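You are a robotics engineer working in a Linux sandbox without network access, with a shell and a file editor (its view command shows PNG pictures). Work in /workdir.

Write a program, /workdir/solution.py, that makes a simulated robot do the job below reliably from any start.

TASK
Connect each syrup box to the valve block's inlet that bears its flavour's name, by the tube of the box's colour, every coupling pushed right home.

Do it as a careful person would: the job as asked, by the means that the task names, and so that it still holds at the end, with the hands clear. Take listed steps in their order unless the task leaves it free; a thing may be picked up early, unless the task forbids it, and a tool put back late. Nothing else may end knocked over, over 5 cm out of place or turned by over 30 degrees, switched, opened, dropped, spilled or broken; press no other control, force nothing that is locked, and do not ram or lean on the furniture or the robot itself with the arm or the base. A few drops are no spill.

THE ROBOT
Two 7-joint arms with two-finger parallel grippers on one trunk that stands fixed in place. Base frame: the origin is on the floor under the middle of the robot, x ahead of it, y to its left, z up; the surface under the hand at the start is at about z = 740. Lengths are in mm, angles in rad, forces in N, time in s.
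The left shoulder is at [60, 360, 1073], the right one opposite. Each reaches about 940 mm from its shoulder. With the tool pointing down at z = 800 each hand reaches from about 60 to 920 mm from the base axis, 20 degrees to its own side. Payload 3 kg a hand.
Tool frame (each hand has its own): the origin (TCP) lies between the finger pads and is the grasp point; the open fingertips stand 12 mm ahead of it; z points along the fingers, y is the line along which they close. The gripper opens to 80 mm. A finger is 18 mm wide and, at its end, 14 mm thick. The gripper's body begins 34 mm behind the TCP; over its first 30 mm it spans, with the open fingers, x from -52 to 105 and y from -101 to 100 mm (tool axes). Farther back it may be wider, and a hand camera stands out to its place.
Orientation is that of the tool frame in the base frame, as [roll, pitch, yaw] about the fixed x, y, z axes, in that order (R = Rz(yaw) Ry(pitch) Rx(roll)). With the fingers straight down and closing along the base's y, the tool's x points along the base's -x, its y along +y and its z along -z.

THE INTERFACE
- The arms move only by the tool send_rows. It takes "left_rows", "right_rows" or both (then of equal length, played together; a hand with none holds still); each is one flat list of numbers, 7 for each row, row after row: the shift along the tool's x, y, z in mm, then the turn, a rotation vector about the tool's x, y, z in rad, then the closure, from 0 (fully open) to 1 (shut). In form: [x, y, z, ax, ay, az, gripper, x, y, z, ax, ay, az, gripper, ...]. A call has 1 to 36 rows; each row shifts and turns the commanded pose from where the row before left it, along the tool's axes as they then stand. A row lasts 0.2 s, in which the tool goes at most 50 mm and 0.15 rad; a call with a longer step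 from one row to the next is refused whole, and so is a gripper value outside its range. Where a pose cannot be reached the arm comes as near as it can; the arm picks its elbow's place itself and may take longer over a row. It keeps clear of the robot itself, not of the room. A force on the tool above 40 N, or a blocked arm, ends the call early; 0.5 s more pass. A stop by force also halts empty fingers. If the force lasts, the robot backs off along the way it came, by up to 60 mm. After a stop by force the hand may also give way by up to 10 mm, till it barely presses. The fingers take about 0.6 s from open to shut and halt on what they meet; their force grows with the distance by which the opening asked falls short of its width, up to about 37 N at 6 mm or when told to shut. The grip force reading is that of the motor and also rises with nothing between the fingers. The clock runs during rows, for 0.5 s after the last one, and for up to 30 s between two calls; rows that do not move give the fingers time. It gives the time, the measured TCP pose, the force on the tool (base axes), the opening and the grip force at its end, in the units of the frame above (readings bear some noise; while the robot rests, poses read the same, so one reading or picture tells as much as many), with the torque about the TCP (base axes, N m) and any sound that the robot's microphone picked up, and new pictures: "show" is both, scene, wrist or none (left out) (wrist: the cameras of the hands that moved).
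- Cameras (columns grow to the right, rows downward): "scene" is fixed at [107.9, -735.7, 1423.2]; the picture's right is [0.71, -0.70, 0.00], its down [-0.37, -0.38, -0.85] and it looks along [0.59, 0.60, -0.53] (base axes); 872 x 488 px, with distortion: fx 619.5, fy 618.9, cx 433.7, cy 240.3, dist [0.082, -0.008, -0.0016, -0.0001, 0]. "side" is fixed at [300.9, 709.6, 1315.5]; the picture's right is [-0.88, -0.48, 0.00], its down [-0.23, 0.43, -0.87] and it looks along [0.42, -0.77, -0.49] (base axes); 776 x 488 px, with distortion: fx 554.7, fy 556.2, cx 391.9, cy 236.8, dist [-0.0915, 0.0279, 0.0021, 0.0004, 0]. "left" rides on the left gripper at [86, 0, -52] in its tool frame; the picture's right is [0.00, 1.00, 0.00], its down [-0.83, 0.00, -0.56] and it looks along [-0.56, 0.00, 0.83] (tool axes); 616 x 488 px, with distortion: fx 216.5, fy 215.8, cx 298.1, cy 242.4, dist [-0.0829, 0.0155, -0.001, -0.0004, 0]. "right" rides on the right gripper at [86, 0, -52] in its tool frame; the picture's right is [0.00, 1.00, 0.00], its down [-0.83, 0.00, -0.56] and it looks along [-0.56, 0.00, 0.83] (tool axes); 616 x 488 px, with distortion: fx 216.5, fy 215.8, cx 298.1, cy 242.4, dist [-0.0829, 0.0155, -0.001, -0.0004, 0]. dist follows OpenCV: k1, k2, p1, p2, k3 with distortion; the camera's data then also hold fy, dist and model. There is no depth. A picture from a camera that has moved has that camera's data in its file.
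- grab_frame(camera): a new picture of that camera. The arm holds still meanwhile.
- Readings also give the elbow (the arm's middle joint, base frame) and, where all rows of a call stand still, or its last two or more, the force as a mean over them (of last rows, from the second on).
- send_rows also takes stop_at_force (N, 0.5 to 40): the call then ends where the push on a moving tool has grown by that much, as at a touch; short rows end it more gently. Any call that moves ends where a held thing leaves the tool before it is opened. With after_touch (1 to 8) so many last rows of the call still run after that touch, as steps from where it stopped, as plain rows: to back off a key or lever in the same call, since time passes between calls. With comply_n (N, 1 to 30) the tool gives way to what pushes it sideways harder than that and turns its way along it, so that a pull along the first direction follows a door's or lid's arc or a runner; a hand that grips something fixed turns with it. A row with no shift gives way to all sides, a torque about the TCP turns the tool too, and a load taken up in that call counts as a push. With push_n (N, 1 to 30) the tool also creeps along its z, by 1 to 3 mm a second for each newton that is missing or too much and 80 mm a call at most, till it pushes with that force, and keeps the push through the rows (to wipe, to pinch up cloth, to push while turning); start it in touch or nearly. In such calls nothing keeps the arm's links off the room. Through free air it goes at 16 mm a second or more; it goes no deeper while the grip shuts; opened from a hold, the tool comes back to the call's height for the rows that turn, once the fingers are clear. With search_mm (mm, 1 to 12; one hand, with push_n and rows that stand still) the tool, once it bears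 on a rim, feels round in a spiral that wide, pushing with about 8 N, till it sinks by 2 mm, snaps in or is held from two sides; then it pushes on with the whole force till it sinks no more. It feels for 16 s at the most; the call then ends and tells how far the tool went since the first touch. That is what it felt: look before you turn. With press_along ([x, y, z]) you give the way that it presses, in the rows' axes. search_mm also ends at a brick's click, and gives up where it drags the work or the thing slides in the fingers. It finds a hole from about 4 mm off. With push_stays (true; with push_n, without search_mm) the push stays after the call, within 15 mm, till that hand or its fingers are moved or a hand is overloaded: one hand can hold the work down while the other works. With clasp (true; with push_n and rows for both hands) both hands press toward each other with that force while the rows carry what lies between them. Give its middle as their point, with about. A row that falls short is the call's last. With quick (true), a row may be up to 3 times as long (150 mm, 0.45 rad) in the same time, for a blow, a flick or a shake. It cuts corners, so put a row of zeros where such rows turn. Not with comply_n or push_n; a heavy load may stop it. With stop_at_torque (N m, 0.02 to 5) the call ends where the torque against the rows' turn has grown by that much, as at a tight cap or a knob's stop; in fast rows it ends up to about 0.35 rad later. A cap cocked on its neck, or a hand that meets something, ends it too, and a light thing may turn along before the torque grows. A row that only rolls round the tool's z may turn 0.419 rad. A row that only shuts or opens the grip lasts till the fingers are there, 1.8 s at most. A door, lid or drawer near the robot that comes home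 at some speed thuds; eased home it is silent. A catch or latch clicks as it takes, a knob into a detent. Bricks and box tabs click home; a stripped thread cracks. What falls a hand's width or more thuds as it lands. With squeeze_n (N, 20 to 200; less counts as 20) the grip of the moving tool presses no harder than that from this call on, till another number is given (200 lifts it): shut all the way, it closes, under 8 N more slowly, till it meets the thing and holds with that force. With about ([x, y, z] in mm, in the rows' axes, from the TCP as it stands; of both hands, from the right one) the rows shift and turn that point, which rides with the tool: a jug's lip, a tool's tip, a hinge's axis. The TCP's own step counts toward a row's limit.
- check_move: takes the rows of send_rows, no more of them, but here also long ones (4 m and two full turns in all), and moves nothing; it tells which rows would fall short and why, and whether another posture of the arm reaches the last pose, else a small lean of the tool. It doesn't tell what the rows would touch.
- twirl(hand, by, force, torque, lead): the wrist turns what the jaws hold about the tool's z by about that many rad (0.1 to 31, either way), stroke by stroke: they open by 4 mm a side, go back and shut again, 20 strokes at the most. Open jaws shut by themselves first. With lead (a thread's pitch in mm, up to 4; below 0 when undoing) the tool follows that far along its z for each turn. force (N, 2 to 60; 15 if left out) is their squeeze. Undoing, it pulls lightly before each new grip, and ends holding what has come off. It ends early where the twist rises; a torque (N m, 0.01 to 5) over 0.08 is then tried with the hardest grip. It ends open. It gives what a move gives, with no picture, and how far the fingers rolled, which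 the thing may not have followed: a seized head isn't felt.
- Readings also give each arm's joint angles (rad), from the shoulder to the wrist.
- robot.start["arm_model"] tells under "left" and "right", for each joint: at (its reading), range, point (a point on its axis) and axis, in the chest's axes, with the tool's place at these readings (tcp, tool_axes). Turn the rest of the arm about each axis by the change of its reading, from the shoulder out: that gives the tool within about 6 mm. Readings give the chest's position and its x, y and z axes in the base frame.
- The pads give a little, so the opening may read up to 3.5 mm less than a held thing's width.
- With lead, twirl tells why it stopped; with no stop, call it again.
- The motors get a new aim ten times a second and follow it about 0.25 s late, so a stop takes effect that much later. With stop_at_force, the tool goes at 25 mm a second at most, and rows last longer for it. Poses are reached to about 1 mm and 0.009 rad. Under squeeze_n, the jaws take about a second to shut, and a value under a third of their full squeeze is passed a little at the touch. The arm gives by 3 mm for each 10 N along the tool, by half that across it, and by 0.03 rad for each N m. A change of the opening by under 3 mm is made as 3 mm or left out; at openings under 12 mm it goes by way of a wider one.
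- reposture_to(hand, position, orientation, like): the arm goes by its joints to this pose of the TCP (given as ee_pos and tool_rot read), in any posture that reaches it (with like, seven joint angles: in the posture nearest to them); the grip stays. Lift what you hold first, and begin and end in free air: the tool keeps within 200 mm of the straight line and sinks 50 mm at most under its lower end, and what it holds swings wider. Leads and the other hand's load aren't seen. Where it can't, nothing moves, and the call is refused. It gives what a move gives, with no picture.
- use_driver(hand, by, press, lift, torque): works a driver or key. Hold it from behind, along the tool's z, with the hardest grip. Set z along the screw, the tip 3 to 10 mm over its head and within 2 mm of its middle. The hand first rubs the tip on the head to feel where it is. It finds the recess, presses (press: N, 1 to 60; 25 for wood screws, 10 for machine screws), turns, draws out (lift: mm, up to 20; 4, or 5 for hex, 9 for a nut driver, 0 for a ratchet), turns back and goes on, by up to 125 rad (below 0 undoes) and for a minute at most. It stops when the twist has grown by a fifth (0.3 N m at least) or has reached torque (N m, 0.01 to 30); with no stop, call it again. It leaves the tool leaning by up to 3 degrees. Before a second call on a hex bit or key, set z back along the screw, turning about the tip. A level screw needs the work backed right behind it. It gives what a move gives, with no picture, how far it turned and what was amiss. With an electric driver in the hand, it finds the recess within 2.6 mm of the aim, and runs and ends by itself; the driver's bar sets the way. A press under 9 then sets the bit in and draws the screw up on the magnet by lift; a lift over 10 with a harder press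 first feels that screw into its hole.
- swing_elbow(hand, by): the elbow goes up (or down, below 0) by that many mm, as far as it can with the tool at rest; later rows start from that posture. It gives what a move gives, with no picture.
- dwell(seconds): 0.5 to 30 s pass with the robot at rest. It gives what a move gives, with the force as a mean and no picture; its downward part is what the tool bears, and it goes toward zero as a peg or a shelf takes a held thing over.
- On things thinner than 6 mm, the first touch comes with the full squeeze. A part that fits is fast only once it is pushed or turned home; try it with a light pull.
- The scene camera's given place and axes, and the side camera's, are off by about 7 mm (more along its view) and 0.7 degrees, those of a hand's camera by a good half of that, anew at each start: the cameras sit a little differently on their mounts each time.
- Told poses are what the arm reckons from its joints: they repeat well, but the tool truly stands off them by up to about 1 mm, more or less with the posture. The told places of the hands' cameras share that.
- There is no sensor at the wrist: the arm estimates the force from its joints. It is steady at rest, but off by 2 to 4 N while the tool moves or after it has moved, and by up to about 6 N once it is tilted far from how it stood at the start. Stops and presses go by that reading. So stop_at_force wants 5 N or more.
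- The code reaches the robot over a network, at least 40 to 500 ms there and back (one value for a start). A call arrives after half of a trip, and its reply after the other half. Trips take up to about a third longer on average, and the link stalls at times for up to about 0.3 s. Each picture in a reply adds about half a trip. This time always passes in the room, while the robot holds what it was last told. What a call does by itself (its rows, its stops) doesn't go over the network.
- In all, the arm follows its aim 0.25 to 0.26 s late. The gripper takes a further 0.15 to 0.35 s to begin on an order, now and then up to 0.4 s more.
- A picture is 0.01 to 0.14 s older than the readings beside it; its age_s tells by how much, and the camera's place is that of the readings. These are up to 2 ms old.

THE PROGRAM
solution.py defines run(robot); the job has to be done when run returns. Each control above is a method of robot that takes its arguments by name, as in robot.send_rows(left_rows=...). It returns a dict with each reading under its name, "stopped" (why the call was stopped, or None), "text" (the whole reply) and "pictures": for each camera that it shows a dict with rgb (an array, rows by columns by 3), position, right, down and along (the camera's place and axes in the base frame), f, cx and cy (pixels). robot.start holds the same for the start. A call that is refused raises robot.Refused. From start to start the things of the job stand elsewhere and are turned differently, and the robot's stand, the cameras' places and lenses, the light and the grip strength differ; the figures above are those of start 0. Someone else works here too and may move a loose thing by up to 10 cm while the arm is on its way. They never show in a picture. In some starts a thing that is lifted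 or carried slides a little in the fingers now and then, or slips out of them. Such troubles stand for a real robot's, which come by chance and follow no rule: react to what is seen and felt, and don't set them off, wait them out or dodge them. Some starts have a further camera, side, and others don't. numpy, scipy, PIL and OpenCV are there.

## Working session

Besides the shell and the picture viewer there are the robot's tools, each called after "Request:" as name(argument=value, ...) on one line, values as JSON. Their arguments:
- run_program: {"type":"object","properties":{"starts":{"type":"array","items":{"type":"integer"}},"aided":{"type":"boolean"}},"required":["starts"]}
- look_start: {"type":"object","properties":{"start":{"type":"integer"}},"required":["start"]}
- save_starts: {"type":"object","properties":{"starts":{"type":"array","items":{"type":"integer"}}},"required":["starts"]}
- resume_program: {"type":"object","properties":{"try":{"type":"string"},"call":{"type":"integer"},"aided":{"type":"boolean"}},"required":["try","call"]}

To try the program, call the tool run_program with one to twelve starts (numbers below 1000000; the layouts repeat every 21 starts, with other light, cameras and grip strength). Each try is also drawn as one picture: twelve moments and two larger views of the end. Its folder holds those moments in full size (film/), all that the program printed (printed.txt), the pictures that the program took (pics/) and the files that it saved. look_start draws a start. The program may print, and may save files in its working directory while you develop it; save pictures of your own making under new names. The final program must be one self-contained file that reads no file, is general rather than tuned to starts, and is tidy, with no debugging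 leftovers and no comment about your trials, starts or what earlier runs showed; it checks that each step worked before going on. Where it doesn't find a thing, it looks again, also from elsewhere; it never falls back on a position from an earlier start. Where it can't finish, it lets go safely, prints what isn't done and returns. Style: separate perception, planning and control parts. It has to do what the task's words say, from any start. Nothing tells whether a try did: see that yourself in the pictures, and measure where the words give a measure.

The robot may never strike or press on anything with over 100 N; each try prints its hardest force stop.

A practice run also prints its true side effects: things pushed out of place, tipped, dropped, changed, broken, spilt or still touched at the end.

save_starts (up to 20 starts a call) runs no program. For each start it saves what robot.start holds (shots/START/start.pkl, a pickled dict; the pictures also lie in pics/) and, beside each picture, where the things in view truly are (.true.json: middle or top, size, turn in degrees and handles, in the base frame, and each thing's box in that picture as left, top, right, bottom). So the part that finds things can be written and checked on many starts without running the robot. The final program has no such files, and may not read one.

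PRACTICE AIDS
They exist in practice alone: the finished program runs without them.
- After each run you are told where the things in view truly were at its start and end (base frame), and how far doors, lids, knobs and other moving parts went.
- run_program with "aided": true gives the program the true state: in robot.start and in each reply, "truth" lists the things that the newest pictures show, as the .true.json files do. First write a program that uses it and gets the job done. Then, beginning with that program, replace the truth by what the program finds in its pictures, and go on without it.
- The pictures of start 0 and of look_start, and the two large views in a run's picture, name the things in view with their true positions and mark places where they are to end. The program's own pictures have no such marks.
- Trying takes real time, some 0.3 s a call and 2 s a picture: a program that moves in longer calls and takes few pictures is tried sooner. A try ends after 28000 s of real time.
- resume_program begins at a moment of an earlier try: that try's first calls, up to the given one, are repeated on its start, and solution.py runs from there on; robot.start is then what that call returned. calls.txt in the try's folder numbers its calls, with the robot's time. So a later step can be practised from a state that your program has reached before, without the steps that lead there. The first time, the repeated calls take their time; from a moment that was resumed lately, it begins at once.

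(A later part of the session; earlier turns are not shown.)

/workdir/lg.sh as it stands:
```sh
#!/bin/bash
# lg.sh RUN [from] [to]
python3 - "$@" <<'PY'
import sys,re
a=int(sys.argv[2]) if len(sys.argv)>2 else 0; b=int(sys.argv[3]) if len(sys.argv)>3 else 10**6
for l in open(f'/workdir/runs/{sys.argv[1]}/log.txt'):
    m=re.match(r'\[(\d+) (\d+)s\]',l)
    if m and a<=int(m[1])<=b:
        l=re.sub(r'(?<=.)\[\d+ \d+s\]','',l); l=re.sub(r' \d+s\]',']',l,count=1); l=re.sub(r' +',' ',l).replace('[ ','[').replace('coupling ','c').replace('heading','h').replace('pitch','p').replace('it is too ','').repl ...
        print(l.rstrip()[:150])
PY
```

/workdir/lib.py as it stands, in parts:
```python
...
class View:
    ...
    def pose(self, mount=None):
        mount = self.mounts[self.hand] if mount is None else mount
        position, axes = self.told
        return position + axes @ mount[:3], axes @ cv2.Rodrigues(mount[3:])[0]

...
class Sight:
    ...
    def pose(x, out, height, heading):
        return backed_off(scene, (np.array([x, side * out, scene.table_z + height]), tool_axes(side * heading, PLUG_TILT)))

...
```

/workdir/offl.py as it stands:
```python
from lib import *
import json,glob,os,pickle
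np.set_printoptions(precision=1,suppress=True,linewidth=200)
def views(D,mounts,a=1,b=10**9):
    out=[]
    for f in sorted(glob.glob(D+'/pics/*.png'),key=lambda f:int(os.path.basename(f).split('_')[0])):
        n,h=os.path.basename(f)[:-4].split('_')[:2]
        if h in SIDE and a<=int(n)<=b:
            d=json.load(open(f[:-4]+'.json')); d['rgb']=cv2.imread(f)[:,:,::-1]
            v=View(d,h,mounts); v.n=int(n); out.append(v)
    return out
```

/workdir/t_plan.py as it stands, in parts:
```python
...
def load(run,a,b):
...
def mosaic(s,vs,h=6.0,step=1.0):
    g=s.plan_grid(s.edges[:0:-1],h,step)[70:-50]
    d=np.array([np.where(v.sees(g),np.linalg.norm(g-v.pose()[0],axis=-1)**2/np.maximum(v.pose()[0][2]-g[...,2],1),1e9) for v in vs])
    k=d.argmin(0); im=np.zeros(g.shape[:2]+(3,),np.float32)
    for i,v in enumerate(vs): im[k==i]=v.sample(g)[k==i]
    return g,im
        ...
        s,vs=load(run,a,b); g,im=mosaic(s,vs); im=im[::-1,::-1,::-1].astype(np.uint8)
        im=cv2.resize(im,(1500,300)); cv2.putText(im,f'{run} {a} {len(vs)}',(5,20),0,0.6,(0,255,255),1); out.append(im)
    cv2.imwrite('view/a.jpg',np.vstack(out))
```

View /workdir/view/a.jpg

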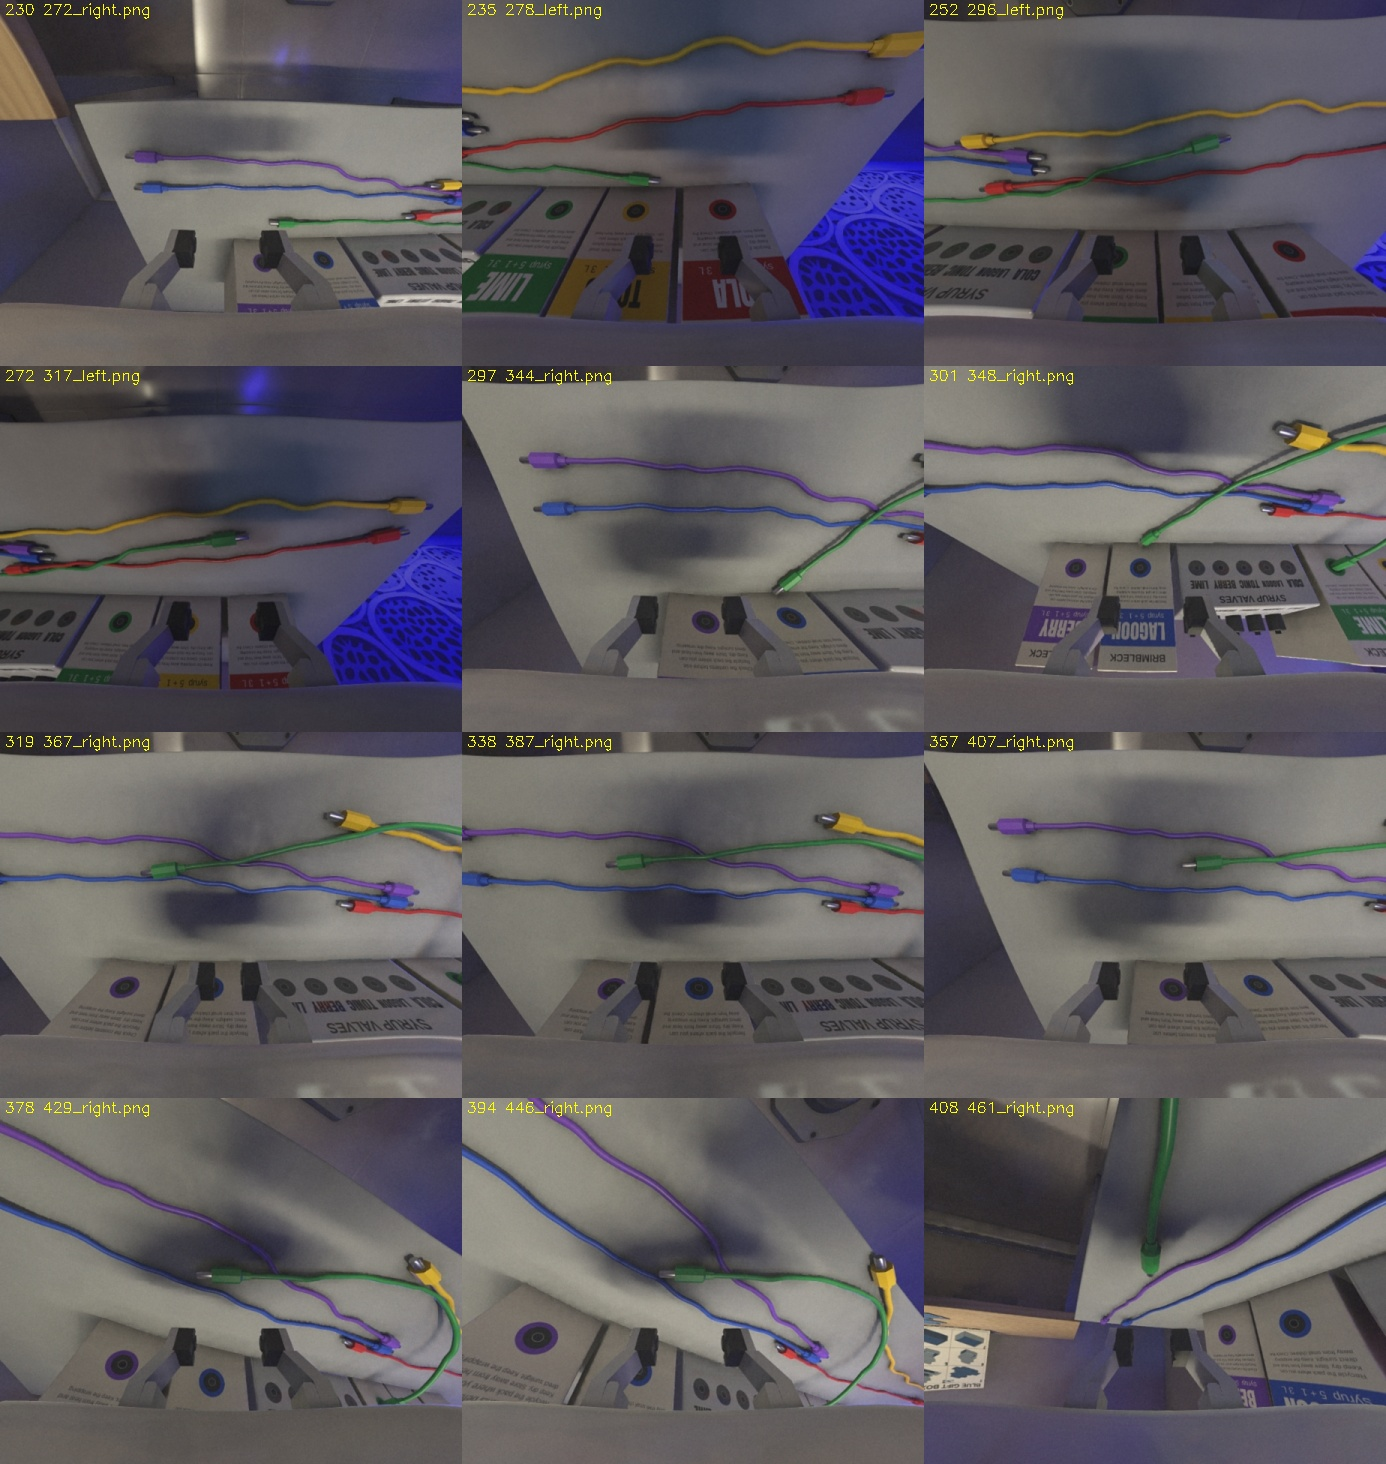

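```bash
cd /workdir && ./lg.sh 034_start17 | grep -v "rolls\|saved\|grip \[\|port off" | head -150
```

```text
[24] [794.5 -99.6 792.7] [540.5 538.9 -659.7]
[36] scan 0~:732,-224/741,318 1~:599,-434/644,111 2~:744,-419/765,132 3~[4]:666,-359/687,183 4~:684,-263/659,294
[36] == shift 1 1 444 None 1
[39] c1 at [645.8 103.9 748.7], h 85 p 0: no room fingers
[42] -> [637 459] by [-90 0]
[67] scan 0~:732,-224/741,318 1~:620,-83/636,462 2~:744,-419/765,129 3~[4]:666,-359/687,183 4~:684,-263/660,294
[67] == shift 4 1 444 None 1
[71] c4 at [658.9 277 748.7], h 90 p 0: no room fingers
[74] -> [679 459] by [-90 0]
[98] scan 0~:732,-224/741,318 1~:621,-83/636,462 2~:746,-422/765,129 3~[4]:666,-362/687,183 4~:690,-80/680,477
[98] == shift 0 1 444 None 1
[103] c0 at [740.4 312.6 748.7], h 86 p 0: near the row
[106] -> [595 459] by [-90 10]
[131] scan 0~:720,-68/594,462 1~[0]:621,-83/636,462 2~:746,-419/764,129 3~[0, 4]:666,-359/687,183 4~[0]:690,-80/681,477
[131] == shift 0 -1 565 None -1
[134] c0 at [718.8 -65.4 748.7], h -75 p 0: near the row
[137] -> [721 -595] by [90 0]
[161] scan 0~:722,-593/678,-62 1~:629,-128/641,411 2~:746,-419/765,129 3~[4]:665,-362/690,180 4~[0]:681,-122/675,423
[161] == shift 0 1 15 None -1
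[166] c0 at [674.4 -60.2 756.6], h 110 p 1: near the row
[167] -> [607 30] by [-90 0]
[191] scan 0~:719,-494/605,36 1~[0]:623,-128/641,411 2~:746,-419/764,129 3~[0, 4]:665,-362/690,180 4~:680,-122/677,435
[191] == shift 3 -1 565 None -1
[194] holding 0
[195] -> [604 31] by [-90 0]
[202] c3 at [664.8 -360.9 748.7], h -90 p 0: no room fingers
[205] -> [643 -580] by [90 0]
[233] scan 0~:719,-491/603,36 1~[0]:626,-125/641,411 2~:746,-419/764,129 3~[0, 4]:642,-578/696,-38 4~:680,-269/681,288
[233] == shift 4 1 444 None 1
[237] c4 at [680.7 272.4 748.7], h 88 p 0: None
[240] -> [679 459] by [-90 0]
[264] scan 0~:717,-491/602,36 1~[0]:623,-128/641,411 2~:746,-419/764,129 3~[0, 4]:642,-557/704,-20 4~:702,-86/678,471
[264] == shift 4 -1 565 None -1
[267] c4 at [699.3 -78.3 755.1], h -74 p -1: near the row
[270] -> [727 -580] by [90 0]
[296] scan 0~[4]:734,-488/605,36 1~[0]:623,-128/641,411 2~:746,-419/764,129 3~[0, 4]:642,-554/698,-17 4~:722,-578/663,-41
[296] == shift 4 1 15 None -1
[301] c4 at [660.6 -43.2 748.7], h 91 p 0: no room fingers
[302] -> [685 30] by [-90 0]
[329] scan 0~[4]:734,-488/605,36 1~[0]:624,-128/641,411 2~:746,-419/765,132 3~[0, 4]:644,-554/719,-20 4~:696,-506/684,42
[329] == shift 4 1 444 None 1
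[332] c4 at [684 31.4 748.7], h 89 p 0: None
[335] -> [679 459] by [-90 0]
[360] scan 0~:741,-476/614,51 1~[0]:630,-128/641,414 2~:746,-419/765,129 3~[0]:644,-554/719,-20 4~:656,-83/678,474
[360] == shift 0 -1 565 None -1
[364] c0 at [741.7 -478.7 748.7], h -71 p 0: near the row
[365] -> [727 -580] by [90 0]
[389] scan 0~:729,-578/633,-47 1~[0]:636,-164/644,378 2~:746,-419/765,129 3~[0]:642,-554/719,-20 4~:656,-83/678,474
[389] == shift 0 1 15 None -1
[394] c0 at [629.9 -49.6 751.1], h 107 p -1: no room fingers
[395] -> [601 30] by [-90 0]
[418] scan 0~:720,-491/600,33 1~:636,-164/644,375 2~:746,-419/764,129 3~[0]:642,-554/719,-20 4~:657,-83/678,474
[418] == shift 0 1 444 None 1
[421] c0 at [599.8 30.7 748.7], h 93 p 0: None
[424] -> [595 459] by [-90 0]
[448] scan 0~:590,-83/582,462 1~:629,-98/642,444 2~:746,-419/767,132 3~:575,-410/750,90 4~:648,-83/678,474
[448] == shift 3 -1 565 None -1
[452] c3 at [577.1 -413 748.7], h -86 p 0: None
[455] -> [619 -580] by [90 0]
[482] scan 0~:590,-83/582,462 1~:629,-98/642,444 2~:746,-419/767,132 3~:614,-575/681,-41 4~:648,-83/678,474
[482] == shift 4 -1 565 None -1
[487] c4 at [650.6 -80 748.7], h -96 p 0: no room fingers
[490] -> [691 -580] by [90 0]
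[515] scan 0~:590,-83/582,462 1~:629,-98/642,444 2~:746,-419/767,132 3~[4]:614,-575/683,-41 4~:689,-578/644,-38
[515] == shift 4 1 15 None -1
[520] c4 at [647.9 -41.3 748.7], h 91 p 0: no room fingers
[521] -> [685 30] by [-90 0]
[549] scan 0~:590,-83/582,462 1~:629,-98/642,444 2~:746,-419/768,132 3~[4]:614,-575/722,-50 4~:681,-506/684,36
[549] == shift 0 -1 72 655.5485453862104 -1
[554] c0 at [592.4 -81.2 748.7], h -90 p 0: no room fingers
[555] -> [661 -81] by [90 0]
[581] scan 0~:660,-83/581,456 1~[0]:629,-98/642,444 2~:746,-419/767,132 3~[4]:614,-575/722,-50 4~:681,-506/684,36
[581] == shift 1 -1 87 655.5485453862104 -1
[586] c1 at [626.6 -94.6 748.7], h -100 p 0: no room fingers
[587] -> [667 -110] by [90 0]
[610] scan 0~[1]:657,-80/579,456 1~[0]:672,-119/644,432 2~:746,-419/767,132 3~[4]:614,-575/722,-50 4~:683,-506/686,36
[610] == shift 1 -1 565 None -1
[613] holding 0
[614] -> [578 455] by [-90 0]
[621] c1 at [665.7 -107 760.7], h -83 p -5: no room fingers
[624] -> [661 -580] by [90 0]
[653] scan 0~:641,-83/576,459 1~:660,-578/662,-38 2~:746,-419/767,132 3~[1, 4]:614,-575/722,-50 4~:683,-506/686,36
[653] == shift 1 1 15 None -1
[656] c1 at [657.7 -38.6 748.7], h 87 p 0: no room fingers
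[657] -> [595 30] by [-90 0]
[683] scan 0~:639,-80/576,459 1~:659,-503/596,36 2~:746,-419/767,132 3~[1, 4]:614,-575/722,-50 4~:681,-506/686,39
[683] == shift 1 1 444 None 1
[686] c1 at [595 31.6 748.7], h 95 p 0: None
[689] -> [637 459] by [-90 0]
[713] scan 0~[1]:627,-26/569,510 1~:612,-86/635,459 2~:746,-419/785,132 3~[1, 4]:557,-380/756,87 4~:681,-503/684,48
[713] == shift 1 -1 565 None -1
[716] c1 at [613.6 -82.6 748.7], h -88 p 0: no room fingers
[719] -> [625 -580] by [90 0]
[746] scan 0~:623,-80/584,465 1~:624,-581/608,-38 2~:746,-419/786,132 3:737,76 4~:681,-500/678,51
[746] == shift 1 1 15 None -1
[751] c1 at [606.1 -43.1 748.7], h 97 p 0: no room fingers
[752] -> [655 30] by [-90 0]
[758] STOP stopped in row 1 (right hand): the force on the tool passed its limit at 40 N (the readings are from after the
[761] hauling it to [648 -65] from [616.9 -138 751.5] [107 180 0] True
[786] scan 0~:603,-62/584,480 1~:654,-479/665,63 2~:744,-419/785,132 3:739,59 4~:681,-500/677,42
[786] == tube 2
[789] c2 at [783.9 124.1 748.7], h 76 p 0: near the row
[790] -> [667 244] by [-83 33]
[803] c2 at [662.3 244.8 748.7], h 98 p 0: None
[822] found 12.6 off [0 -1.6 -0.1] 13.2/-6 15.7/-8 18.0/-6! 18.0/-11 18.0/-3 True
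[829] c2 at [738.1 -281.8 748.7], h -50 p 0: near the row
[830] -> [595 -282] by [83 26]
[838] Looking again, since the tube slipped out of the fingers.
[853] scan 0~:542,-56/584,480 1~:654,-479/663,63 2:600,-294 3:741,57 4~:681,-500/677,42
[853] == tube 2
[858] c2 at [600 -294.1 748.7], h -68 p 0: None
[879] found 9.9 off [-0 -0.2 0.7] 10.9/-10 11.6/-12 13.1/-11 15.3/-8 17.4/-11! 17.4/-10 17.4/-1 True
[893] scan 0~:542,-56/584,480 1~:654,-479/665,60 3:741,56 4~:681,-500/677,42
[893] == tube 1
[896] c1 at [661.5 57.7 748.7], h 82 p 0: no room fingers
[897] hauling it to [633 -2] from [647.8 -75.8 748.3] [102 180 0] False
[910] c1 at [634 131.6 748.7], h 89 p 0: None
[911] -> [643 256] by [-90 0]
[923] c1 at [644.5 256.2 748.7], h 88 p 0: None
[937] peek [660 340 1295] r583,479,9 r539,-61,8 y660,325,547 y662,445,64 b745,55,9 b486,-182,-252 p674,41,9 p682,-507,9
[940] peek [646 -115 875] r583,479,9 r539,-61,8 y646,-130,128 y662,392,9 b745,55,9 b486,-182,-252 p674,41,9 p682,-507,9
[957] found 10.9 off [-0 -0.9 -2 ] 11.2/-11 11.7/-13 12.5/-15 12.9/-13 13.1/-17 13.5/-17 13.9/-18 17.8/-7! 17.8/-13 17.7/2 True
[960] peek [743 -99 843] r583,479,9 r539,-61,8 y648,337,9 b745,55,9 b486,-182,-252 p674,41,9 p682,-507,9
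[965] c1 at [646.2 333.6 751.6], h 74 p 1: None
[986] found 10.7 off [0 -2.1 -1.4] 11.0/-9 11.7/-13 12.1/-12 12.9/-16 13.6/-15 14.0/-18 14.4/-16 15.7/-20 16.2/-19 False
[1000] found 15.6 off [0 0.9 3.5] 16.4/-7 17.0/-9 20.5/-7! 20.5/-11 20.5/-1 True
[1013] scan 0~:542,-56/584,480 3:742,54 4~:681,-500/677,42
[1013] == tube 0
[1017] c0 at [583.4 477.1 748.7], h 93 p 0: None
[1031] peek [651 389 1296] r651,373,548 r650,496,64 b745,55,9 b486,-182,-252 p674,41,9 p682,-507,9
[1034] peek [647 -30 875] r648,-46,127 r675,472,9 b745,55,9 b486,-182,-252 p674,41,9 p682,-507,9
[1045] found 12.0 off [-0 -1 0.8] 13.0/-7 13.6/-11 17.4/-8! 17.4/-9 17.4/-2 True
[1048] peek [742 -16 845] r654,413,9 b745,55,9 b486,-182,-252 p674,41,9 p682,-507,9
[1053] c0 at [652.1 410.5 748.7], h 70 p 0: None
[1076] found 12.4 off [0 -0.7 -0.5] 13.3/-9 14.5/-14 14.9/-13 17.4/-5! 17.9/-9 17.9/-0 True
[1089] scan 3:742,54 4~:681,-500/678,42
[1089] == tube 4
[1092] c4 at [682.2 -503.3 748.7], h -89 p 0: None
[1101] THUD
[1106] peek [647 -510 1297] b267,-317,-731 b782,-186,-731 p646,-612,63 p647,-492,548
[1109] peek [651 -126 876] b267,-317,-731 b782,-186,-731 p648,-627,9 p651,-108,127
[1121] found 11.5 off [-0 -0.1 0.3] 11.9/-11 12.9/-11 14.8/-7 16.8/-9! 16.9/-11 16.8/0 True
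[1124] peek [741 -142 845] b267,-317,-731 b782,-186,-731 p637,-574,9
[1127] c4 at [635.4 -570.1 748.7], h -74 p 0: None
[1149] found 10.8 off [0 -0.7 0.5] 11.3/-8 12.1/-14 12.5/-12 16.0/-8! 16.0/-8 16.0/-4 True
[1163] scan 3:
[1163] == tube 3
[1163] Looking again, since no loose end of the tube is in sight.
[1174] scan 3:
[1174] == tube 3
```

```bash
cd /workdir && ./lg.sh 034_start12 0 1000 | grep -v "rolls\|saved\|grip \[\|port off" | head -170
```

```text
[24] [796.3 -49.3 793 ] [538.3 585.8 -609.5]
[36] scan 0~[4]:764,-174/722,362 1~[4]:655,-369/589,173 2~[0, 3]:752,-378/778,167 3~[0, 2]:719,-279/757,263 4~:632,-252/700,284
[36] == shift 4 -1 514 None -1
[41] c4 at [632.3 -253.9 749 ], h -105 p 0: no room fingers
[44] -> [664 -529] by [90 0]
[68] scan 0~:764,-174/722,362 1~:641,-369/574,170 2~[0, 3]:751,-375/778,167 3~[0, 2]:716,-276/760,263 4~:661,-528/673,14
[68] == shift 1 1 491 None 1
[71] c1 at [572.9 166.8 749 ], h 104 p 0: None
[74] -> [616 506] by [-90 0]
[98] scan 0~:764,-174/721,362 1~:619,-36/616,509 2~[0, 3]:751,-375/779,176 3~[0, 2]:716,-276/760,263 4~:661,-528/673,26
[98] == shift 0 1 491 None 1
[102] c0 at [722.2 356.8 749 ], h 80 p 0: near the row
[105] -> [658 506] by [-90 10]
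[131] scan 0~:769,-21/656,509 1~:619,-36/616,509 2~[0, 3]:752,-375/779,176 3~[0, 2]:716,-276/760,263 4~:661,-528/673,14
[131] == shift 3 -1 514 None -1
[136] holding 2
[137] -> [777 166] by [-90 33]
[144] c3 at [714 -271.4 749 ], h -101 p 0: near the row
[147] -> [706 -529] by [90 0]
[153] the tube caught [714 -286 790] [2.2 -1.2 1.1]
[156] the tube caught [701 -384 798] [1.8 3.2 1 ]
[159] the tube caught [685 -387 818] [3 3.5 -1.4]
[162] the tube caught [721 -394 808] [0.4 3.1 1 ]
[164] Looking again, since the tube is caught on something.
[183] scan 0~:776,-102/664,431 1~:619,-36/616,509 2~[0, 3]:743,-366/784,182 3~[0, 2]:694,-321/764,212 4~:661,-528/673,14
[183] == shift 2 -1 514 None -1
[187] holding 3
[188] -> [760 212] by [-90 20]
[197] c2 at [742.8 -362.9 749 ], h -82 p 0: near the row
[200] -> [724 -529] by [90 0]
[228] scan 0~:766,-105/664,431 1~:619,-36/616,506 2~[0, 3]:724,-528/782,8 3~[0]:694,-324/764,212 4~:661,-528/673,14
[228] == shift 3 -1 514 None -1
[233] holding 0
[234] -> [663 432] by [-90 0]
[244] c3 at [692.6 -321.2 749 ], h -109 p 0: near the row
[247] -> [598 -529] by [90 0]
[275] scan 0~:725,-111/664,431 1~:619,-36/616,506 2~[0, 3]:727,-570/737,-39 3~[0, 2]:601,-528/727,-3 4~[3]:661,-528/673,14
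[275] == shift 2 1 15 None -1
[278] c2 at [734.1 -40 752 ], h 64 p -2: near the row
[279] -> [640 30] by [-90 20]
[286] Looking again, since the tube slipped out of the fingers.
[299] scan 0~:728,-111/664,431 1~:619,-36/616,509 2~[0, 3]:724,-567/740,-33 3~[0, 2]:599,-525/730,0 4~[3]:661,-528/673,14
[299] == shift 2 1 15 None -1
[304] c2 at [736.1 -37.1 752.6], h 70 p 2: near the row
[305] -> [640 30] by [-90 10]
[334] scan 0~:692,-114/668,428 1~:608,-36/616,509 2~[3]:709,-504/641,32 3~:596,-525/730,2 4~[2, 3]:661,-528/685,14
[334] == shift 3 1 491 None 1
[337] c3 at [729 -1.8 749 ], h 74 p 0: near the row
[340] -> [658 521] by [-90 10]
[367] scan 0~[3]:692,-114/664,428 1~:607,-36/614,509 2~[3]:706,-492/635,47 3~:638,-18/667,521 4~[2]:661,-528/685,14
[367] == shift 3 -1 514 None -1
[370] c3 at [635.7 -17 753.5], h -106 p -4: no room fingers
[373] -> [610 -544] by [90 0]
[399] scan 0~:710,-174/664,365 1~:608,-36/616,509 2~[3]:704,-489/637,47 3~:613,-543/659,0 4~[2]:661,-573/677,-33
[399] == shift 0 1 491 None 1
[402] c0 at [664.5 360.6 749 ], h 89 p 0: None
[405] -> [664 506] by [-90 0]
[427] scan 0~:692,-36/664,509 1~:608,-36/616,506 2~[3]:706,-489/637,47 3~:613,-543/659,0 4~[2]:659,-573/677,-30
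[427] == shift 2 1 491 None 1
[430] holding 3
[431] -> [612 -543] by [90 0]
[438] c2 at [637.3 44.6 749 ], h 101 p 0: no room fingers
[441] -> [640 506] by [-90 0]
[471] scan 0~:694,-33/685,506 1~:607,-36/596,506 2~:662,-36/641,509 3~:613,-540/640,0 4~:659,-573/677,-33
[471] == shift 2 -1 399 None -1
[474] c2 at [658.4 -34.2 749 ], h -86 p 0: no room fingers
[477] -> [694 -414] by [90 0]
[501] scan 0~:694,-36/685,506 1~:608,-36/596,506 2~:694,-414/652,131 3~:613,-543/640,0 4~[2]:659,-573/677,-33
[501] == shift 1 -1 24 653.3400907595549 -1
[505] c1 at [609.5 -35 749 ], h -87 p 0: no room fingers
[506] -> [724 -35] by [90 0]
[531] scan 0~[1]:695,-33/685,506 1~:725,-36/592,491 2~:694,-411/652,131 3~:613,-540/640,0 4~[2]:659,-573/677,-33
[531] == shift 1 -1 514 None -1
[536] c1 at [724.2 -34.4 749 ], h -78 p 0: near the row
[539] -> [724 -529] by [90 0]
[564] scan 0~[1]:691,-66/680,476 1~:725,-528/689,11 2~:692,-414/652,131 3~:613,-543/638,0 4~[2]:659,-573/676,-33
[564] == shift 1 1 491 None 1
[567] c1 at [686.2 7.5 752.9], h 104 p -2: near the row
[570] -> [610 521] by [-90 0]
[594] scan 0~[1]:691,-69/682,473 1~:710,-12/608,524 2~:694,-411/652,131 3~:613,-540/640,0 4~[2]:659,-573/676,-30
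[594] == shift 1 -1 514 None -1
[597] c1 at [709.1 -10 749 ], h -75 p 0: near the row
[600] -> [724 -544] by [90 0]
[623] scan 0~[1]:689,-78/682,464 1~:724,-543/692,-3 2~:694,-411/652,131 3~:613,-540/638,0 4~[2]:659,-576/676,-33
[623] == shift 1 1 491 None 1
[626] c1 at [687.9 -5.3 754.8], h 101 p -1: near the row
[629] -> [610 521] by [-90 0]
[654] scan 0~[1]:689,-81/682,464 1~:707,-12/613,524 2~:694,-411/652,131 3~:613,-540/640,0 4~[2]:659,-576/674,-33
[654] == shift 1 -1 514 None -1
[657] c1 at [706.6 -11.2 749 ], h -74 p 0: near the row
[660] -> [724 -544] by [90 0]
[684] scan 0~[1]:689,-96/682,449 1~:722,-543/689,0 2~:694,-411/652,131 3~:613,-540/637,0 4~[2]:659,-576/674,-33
[684] == shift 3 1 -12 653.3400907595549 -1
[689] c3 at [639.9 -2.6 749 ], h 90 p 0: no room fingers
[690] -> [664 12] by [-90 0]
[712] scan 0~[1]:689,-96/683,449 1~:724,-543/689,0 2~[3]:692,-411/650,131 3~:614,-522/665,17 4~[2]:659,-576/674,-33
[712] == shift 2 1 491 None 1
[717] holding 3
[718] -> [613 -524] by [90 0]
[725] c2 at [649.9 125.8 749 ], h 91 p 0: no room camera
[728] -> [640 506] by [-90 0]
[756] scan 0~[1]:688,-63/680,473 1~:722,-516/701,26 2~:655,-33/638,509 3~:614,-522/649,20 4~:659,-570/674,-27
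[756] == shift 2 -1 399 None -1
[759] c2 at [656.6 -31.2 751 ], h -82 p -3: no room fingers
[762] -> [694 -414] by [90 0]
[791] scan 0~[1]:692,-66/680,473 1~:742,-513/701,26 2~:698,-414/647,131 3~:617,-519/632,20 4~[2]:659,-570/680,-27
[791] == shift 3 1 9 653.3400907595549 1
[794] c3 at [630.5 18.4 749 ], h 94 p 0: no room fingers
[795] -> [664 18] by [-90 0]
[817] scan 0~[1]:691,-66/680,473 1~:742,-513/700,26 2~[3]:698,-414/647,131 3~:617,-519/668,23 4~[2]:659,-567/680,-27
[817] == tube 2
[822] c2 at [647.2 124.7 749 ], h 91 p 0: no room camera
[823] -> [610 125] by [-90 0]
[839] c2 at [606.2 126.1 749 ], h 97 p 0: None
[863] found 12.4 off [0 0.2 -0.9] 13.1/-10 13.5/-13 13.9/-11 14.5/-13 18.2/-8! 18.7/-9 18.7/-3 True
[870] c2 at [695.8 -309.6 749 ], h -71 p 0: None
[889] found 9.3 off [-0 -0.4 0.5] 10.1/-8 11.1/-8 14.9/-5! 15.3/-8 15.3/-1 True
[902] scan 0~[1]:691,-66/680,473 1~:740,-513/701,26 3~:572,-471/623,68 4~:659,-570/680,-27
[902] == tube 3
[907] c3 at [574.6 -470.9 749 ], h -87 p 0: None
[921] peek [642 -448 1296] r676,475,9 r688,-68,9 y695,26,9 y741,-520,9 b643,-549,63 b643,-429,547 p683,-27,9 p658,-573,9
[924] peek [642 8 877] r676,475,9 r688,-68,9 y695,26,9 y741,-520,9 b646,-494,9 b642,26,128 p683,-27,9 p658,-573,9
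[938] found 8.3 off [-0 -0.4 -0.7] 8.5/-4 9.2/-9 9.9/-10 10.4/-11 13.6/-6! 13.7/-10 13.6/-2 True
[941] peek [741 -7 845] r676,475,9 r688,-68,9 y695,26,9 y741,-520,9 b629,-441,9 p683,-27,9 p658,-573,9
[946] c3 at [629 -436.9 749 ], h -75 p 0: None
[966] found 10.0 off [0 -0.1 -0.6] 10.9/-6 11.5/-14 12.0/-14 14.8/-7! 15.3/-11 15.3/-1 True
[979] scan 0~[1]:692,-66/680,473 1~:742,-513/700,26 4~:659,-570/685,-33
[979] == tube 4
[984] c4 at [659.4 -568.7 749 ], h -90 p 0: None
```

```bash
cd /workdir && ./lg.sh 034_start18 0 420 | grep -v "rolls\|saved\|grip \[\|port off" | head -70; echo; ./lg.sh 033_start18 0 700 | grep -v "rolls\|saved\|grip \[\|port off" | head -90
```

```text
[24] [795.9 -150.5 792 ] [541.9 486.2 -710.7]
[36] scan 0~:783,-341/750,198 1~:673,-503/648,42 2~[0]:762,-500/772,45 3~:721,-443/696,108 4~:615,-431/597,111
[36] == shift 4 -1 616 None -1
[41] c4 at [616.5 -433.1 748.1], h -87 p 0: None
[44] -> [620 -631] by [90 0]
[69] scan 0~:784,-341/751,195 1~:673,-500/648,42 2~[0]:762,-497/772,45 3~:720,-443/694,108 4~:618,-629/603,-86
[69] == shift 1 1 391 None 1
[72] c1 at [647 37.9 748.1], h 93 p 0: None
[75] -> [650 406] by [-90 0]
[100] scan 0~:784,-341/750,198 1~:657,-140/649,408 2~[0]:762,-497/772,42 3~:721,-443/694,108 4~:619,-629/603,-89
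[100] == shift 3 -1 616 None -1
[104] c3 at [720.4 -437.5 750.3], h -83 p -0: near the row
[107] -> [704 -631] by [90 0]
[129] scan 0~:784,-341/750,198 1~:657,-140/649,408 2~[0]:762,-497/772,42 3~:706,-629/699,-89 4~:618,-629/603,-89
[129] == shift 0 1 391 None 1
[132] c0 at [750 194.1 748.1], h 85 p 0: near the row
[135] -> [692 421] by [-90 20]
[161] scan 0~:783,-110/694,423 1~:657,-140/649,408 2~[0]:762,-497/774,45 3~:706,-629/699,-89 4~:619,-629/603,-86
[161] == shift 2 -1 616 None -1
[165] holding 0
[166] -> [694 420] by [-90 0]
[174] c2 at [760 -498.9 750.2], h -90 p -2: near the row
[175] -> [662 -631] by [90 20]
[203] scan 0~:720,-125/694,423 1~:657,-140/649,408 2~:664,-629/736,-95 3~[2]:706,-629/699,-89 4~:619,-629/603,-89
[203] == shift 2 1 15 None -1
[206] c2 at [735.7 -95.9 751.1], h 83 p -2: near the row
[207] -> [626 45] by [-90 10]
[233] scan 0~:718,-125/694,423 1~:666,-140/649,408 2~:675,-494/625,48 3~:706,-629/697,-89 4~:621,-629/603,-89
[233] == shift 4 1 -102 656.8578229929932 -1
[238] c4 at [601.5 -90.9 748.1], h 92 p 0: None
[239] -> [680 -76] by [-90 0]
[264] scan 0~:717,-122/694,423 1~:660,-137/649,408 2~[4]:675,-491/625,48 3~:706,-629/699,-89 4~:616,-611/679,-74
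[264] == shift 2 1 391 None 1
[269] holding 4
[270] -> [615 -613] by [90 0]
[277] c2 at [624.7 44.6 748.1], h 97 p 0: no room camera
[280] -> [608 406] by [-90 0]
[307] scan 0~:717,-122/694,423 1~:654,-71/642,474 2~[4]:660,-137/609,405 3~:706,-629/699,-89 4~:616,-611/664,-77
[307] == shift 2 -1 500 None -1
[310] c2 at [658.2 -132 748.1], h -67 p 0: no room fingers
[313] -> [668 -515] by [90 0]
[327] THUD
[339] scan 0~:718,-125/694,423 1~:664,-68/642,477 2~:669,-515/630,27 3~:706,-629/699,-89 4:
[339] == tube 2
[342] c2 at [629.6 23.6 748.1], h 95 p 0: no room fingers
[343] -> [620 9] by [-90 0]
[355] c2 at [619.8 8.3 748.1], h 91 p 0: None
[375] found 10.1 off [0 -0.3 0.3] 11.0/-11 11.5/-10 13.7/-10 15.8/-7! 15.8/-10 15.8/-4 True
[382] c2 at [626.9 -397.3 748.1], h -74 p 0: None
[400] found 12.5 off [0 0.7 0.2] 13.6/-8 15.5/-6 18.0/-8! 18.0/-8 17.9/-3 True
[413] scan 0~:718,-125/693,423 1~:664,-68/642,477 3~:706,-629/699,-89 4:
[413] == tube 1
[416] c1 at [642.7 471.5 748.1], h 95 p 0: None

[24] [795.8 -150 792.2] [541.8 484.3 -710.4]
[36] scan 0~:783,-341/750,198 1~:673,-500/648,42 2~[0]:762,-497/774,45 3~:721,-443/694,108 4~:615,-431/597,111
[36] == shift 4 -1 615 None
[41] c4 at [616.2 -432.4 748.2], h -87 p 0: None
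[44] -> [620 -630] by [90 0]
[71] scan 0~:784,-341/748,198 1~:673,-503/648,42 2~[0]:762,-497/772,42 3~:721,-443/694,108 4~:619,-629/603,-89
[71] == shift 1 1 389 None
[74] c1 at [646.8 37.6 748.2], h 92 p 0: None
[77] -> [644 404] by [-90 0]
[102] scan 0~:784,-341/750,195 1~:655,-143/643,405 2~[0]:762,-497/772,42 3~:720,-443/694,108 4~:619,-629/603,-89
[102] == shift 3 -1 615 None
[106] c3 at [722.1 -437 748.2], h -82 p 0: near the row
[109] -> [704 -630] by [90 0]
[116] STOP stopped in row 1 (right hand): the force on the tool passed its limit at 40 N (the readings are from after the
[121] c3 at [721.8 -437.5 748.2], h -83 p 0: near the row
[124] -> [704 -630] by [90 0]
[147] scan 0~:784,-341/750,195 1~:655,-140/643,405 2~[0]:762,-497/772,45 3~:703,-629/699,-89 4~:618,-629/603,-86
[147] == shift 0 1 389 None
[150] c0 at [750.9 194.8 748.2], h 86 p 0: near the row
[153] -> [686 419] by [-90 20]
[179] scan 0~:783,-116/687,420 1~:655,-140/643,405 2~[0]:762,-497/774,45 3~:703,-629/697,-89 4~:618,-629/603,-86
[179] == shift 2 -1 615 None
[183] holding 0
[184] -> [685 418] by [-90 0]
[192] c2 at [759.8 -497.6 748.2], h -90 p 0: near the row
[193] -> [662 -630] by [90 20]
[220] scan 0~:727,-125/687,420 1~:655,-143/643,405 2~:663,-629/744,-95 3~[2]:705,-629/699,-89 4~:619,-629/603,-89
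[220] == shift 4 1 -101 656.8004346730174
[223] c4 at [601.7 -90.5 748.2], h 92 p 0: None
[224] -> [674 -90] by [-90 0]
[250] scan 0~:729,-128/687,420 1~:655,-140/643,405 2~:663,-629/744,-95 3~[2]:705,-629/697,-89 4~:618,-626/673,-89
[250] == tube 2
[253] Looking again, since the left arm fell short.
[265] scan 0~:727,-125/685,420 1~:655,-140/643,405 2~:663,-629/744,-95 3~[2]:705,-629/697,-89 4~:618,-626/672,-89
[265] == tube 2
[269] Looking again, since the left arm fell short.
[280] scan 0~:729,-128/685,420 1~:655,-140/643,405 2~:663,-629/744,-95 3~[2]:705,-629/699,-89 4~:618,-626/673,-89
[280] == tube 2
[285] Looking again, since the left arm fell short.
[296] scan 0~:727,-125/685,420 1~:655,-140/643,405 2~:661,-629/742,-95 3~[2]:703,-629/699,-89 4~:618,-626/672,-89
[296] == tube 2
[300] Looking again, since the left arm fell short.
[311] scan 0~:727,-125/685,420 1~:655,-140/643,405 2~:663,-629/742,-95 3~[2]:705,-629/697,-89 4~:619,-626/672,-89
[311] == tube 2
[315] Looking again, since the left arm fell short.
[326] scan 0~:729,-128/685,420 1~:655,-140/643,405 2~:663,-629/744,-95 3~[2]:703,-629/697,-89 4~:618,-626/673,-89
[326] == tube 2
[331] Looking again, since the left arm fell short.
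[342] scan 0~:727,-125/685,420 1~:655,-140/643,405 2~:661,-629/744,-95 3~[2]:703,-629/697,-89 4~:618,-626/673,-89
[342] == tube 4
[345] c4 at [618.3 -626.9 748.2], h -90 p 0: None
[359] peek [591 -546 1340] r684,422,8 r724,-124,9 y643,408,9 y654,-140,8 g743,-93,9 g660,-634,8 b697,-86,9 b702,-634,8 p590,-651,108 p591,-528,591
[362] peek [655 -142 874] r684,422,8 r724,-124,8 y643,408,9 y654,-140,8 g743,-93,8 g659,-634,9 b697,-86,9 b703,-635,8 p684,-627,9 p654,-124,125
[374] found 10.0 off [-0 0.6 0.5] 10.8/-8 11.5/-12 14.2/-3! 15.0/-8 15.0/-1 True
[377] peek [742 -192 844] r684,422,8 r724,-124,8 y643,408,9 y654,-140,8 g743,-93,8 g659,-634,9 b697,-86,9 b703,-634,8 p684,-627,9
[380] c4 at [684.3 -623.5 748.2], h -69 p 0: no room fingers
[381] -> [614 -623] by [90 0]
[388] hauling it to [619 -569] from [666.4 -572 750.5] [-72 0 0] True
[404] c4 at [615.9 -622.8 748.2], h -91 p 0: None
[423] found 10.2 off [-0 0.4 0.5] 11.2/-7 12.3/-12 15.3/-5! 15.4/-7 15.4/-1 True
[436] scan 0~:727,-125/685,420 1~:654,-140/643,405 2~:666,-632/742,-95 3~[2]:708,-629/699,-89
[436] == tube 1
[439] c1 at [643.1 404 748.2], h 89 p 0: None
[452] peek [667 261 1340] r684,422,8 r724,-124,8 y667,244,591 y664,366,108 g743,-93,8 g663,-635,8 b697,-86,9 b710,-634,9
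[455] peek [645 -146 877] r689,422,9 r724,-124,8 y644,-163,128 y665,357,9 g743,-93,8 g663,-635,8 b697,-86,9 b710,-634,9
[467] found 9.6 off [-0 0.1 -0.3] 10.8/-8 13.1/-5 15.3/-11! 15.3/-7 15.3/-1 True
[470] peek [742 -143 844] r689,422,9 r724,-124,8 y643,279,9 g743,-93,8 g663,-635,8 b697,-86,9 b710,-634,9
[475] c1 at [642.4 275.4 748.2], h 73 p 0: None
[497] found 10.4 off [0 -0.4 -0 ] 11.1/-9 11.9/-11 14.7/-6! 15.4/-9 15.3/1 True
[510] scan 0~:727,-125/691,423 2~:666,-629/742,-95 3~[2]:709,-629/697,-89
[510] == tube 0
[514] c0 at [690.1 418.5 748.2], h 95 p 0: None
[533] peek [664 320 1340] r664,300,591 r664,423,108 g743,-93,8 g663,-634,8 b697,-86,9 b710,-634,9
[536] peek [666 -84 875] r666,-104,126 r651,418,9 g743,-93,8 g663,-634,8 b697,-86,9 b710,-634,9
[549] found 9.3 off [0 -0.1 0.3] 10.0/-10 10.8/-13 10.9/-11 14.4/-10! 14.4/-10 14.5/-1 True
[552] peek [740 -65 844] r639,363,9 g743,-93,8 g663,-634,8 b697,-86,9 b710,-634,9
[557] c0 at [637.4 360.2 748.2], h 73 p 0: None
[583] found 11.5 off [-0 0.7 -0.8] 12.5/-8 13.5/-10 16.2/-6 18.5/-9! 18.5/-10 18.5/-1 True
[596] scan 2~:666,-629/741,-95 3~[2]:709,-629/697,-89
[596] == tube 3
[599] c3 at [708.7 -630.9 748.2], h -88 p 0: None
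[614] peek [606 -519 1340] g742,-122,9 g658,-663,9 b606,-625,108 b607,-503,591
[617] peek [661 -112 876] g742,-122,9 g658,-663,9 b667,-557,15 b661,-96,127
[629] found 11.3 off [-0 0.2 0.2] 12.3/-12 12.7/-10 15.5/-8! 15.5/-8 15.5/-3 True
[632] peek [742 -109 846] g742,-122,9 g658,-663,9 b639,-533,9
[635] c3 at [638 -529.4 748.2], h -69 p 0: None
[658] found 11.3 off [0 0.6 -0.2] 11.6/-7 12.6/-11 15.7/-9 17.4/-10! 17.4/-10 17.4/-2 True
[672] scan 2~:661,-659/741,-125
[673] Not done: the tube of box 3 from the left is not in its box.
[673] Not done: the tube of box 3 from the left is not in its inlet.
```

```bash
cd /workdir && sed -n 318,340p runs/034_start90/calls.txt | cut -c1-260; cat t_order.py
```

```text
318 774.6 s send_rows
319 776.4 s send_rows
320 784.9 s check_move
321 786.5 s send_rows
322 788.2 s send_rows
323 789.2 s send_rows
324 790.2 s send_rows
325 791.2 s send_rows
326 793.3 s send_rows
327 794.9 s send_rows
328 798.1 s send_rows
329 799.9 s send_rows
330 803.3 s send_rows
331 805.0 s send_rows
332 807.7 s send_rows
333 809.3 s send_rows
334 810.3 s send_rows
335 812.0 s send_rows
336 813.6 s send_rows
337 815.2 s send_rows
338 816.7 s send_rows
339 824.5 s check_move
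340 826.1 s send_rows
from t_plan import *
from t_course import RUNS
import lib,time
for L in map(int,sys.argv[1:]):
    run=RUNS[L]; a,b=(25,40) if run.startswith('032') and L!=20 else (1,24)
    s,vs=load(run,a,b); vs=[v for v in vs if v.pose()[0][2]>s.table_z+110]
    for t in s.tubes: t.covers=[]
    t0=time.time(); note_courses(s,vs); note_ends(s,vs)
    N='rygbp'; txt=' '.join(f"{N[t.colour]}{'~'*(t.course is not None)}{''.join(N[o.colour] for o in t.covers)}:"+'/'.join('%d'%e.centre[1] for e in t.ends) for t in s.tubes)
    seq=[]
    for _ in range(14):
        sh=next(shifts_wanted(s),None)
        if not sh: break
        t,st,held=sh.tube,sh.stretch,sh.held; t.shifts+=1; end=t.end_toward(st.side)
        y=st.side*np.clip(st.side*end.centre[1],st.near+10,st.far-10); x=max(np.clip(end.centre[0],620,730),(st.back or 0)+5)
        seq.append(f"{N[t.colour]}{'<>'[st.side<0]}{'t' if st.back else ''}{int(y)}{'H'+N[held.colour] if held else ''}")
        c=np.array([x,y,746.]); tail=t.course[np.abs(np.linalg.norm(t.course-c,axis=1)-END_TO_END).argmin()]
        tail=c+END_TO_END*unit(tail-c)
        t.course=np.linspace(*((tail,c) if st.side>0 else (c,tail)),180)
        note=lambda t:[Coupling(t.colour, t.course[5 * side], -side * np.pi / 2) for side in (1, -1)]
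        t.ends=note(t)
        t.covers=[]
    print(L,txt,'|',*seq,'| next',N[next_tube(s).colour],round(time.time()-t0,1),flush=True)
```

```bash
cd /workdir && cat > t_m.py <<'EOF'
from t_plan import *
out=[]
for spec in sys.argv[1:]:
    run,a,b=spec.split(','); a=int(a); b=int(b)
    s,vs=load(run,a,b); vs=[v for v in vs if v.pose()[0][2]>s.table_z+110]; g,im=mosaic(s,vs); im=im[::-1,::-1,::-1].astype(np.uint8)
    im=cv2.resize(im,(1500,300)); cv2.putText(im,f'{run} {a} {len(vs)}',(5,20),0,0.6,(0,255,255),1); out.append(im)
cv2.imwrite('view/a.jpg',np.vstack(out))
EOF
python3 t_m.py 034_start12,25,36 034_start12,120,131 034_start12,170,183 034_start12,217,228 034_start12,264,275
```

```text
(no output)
```

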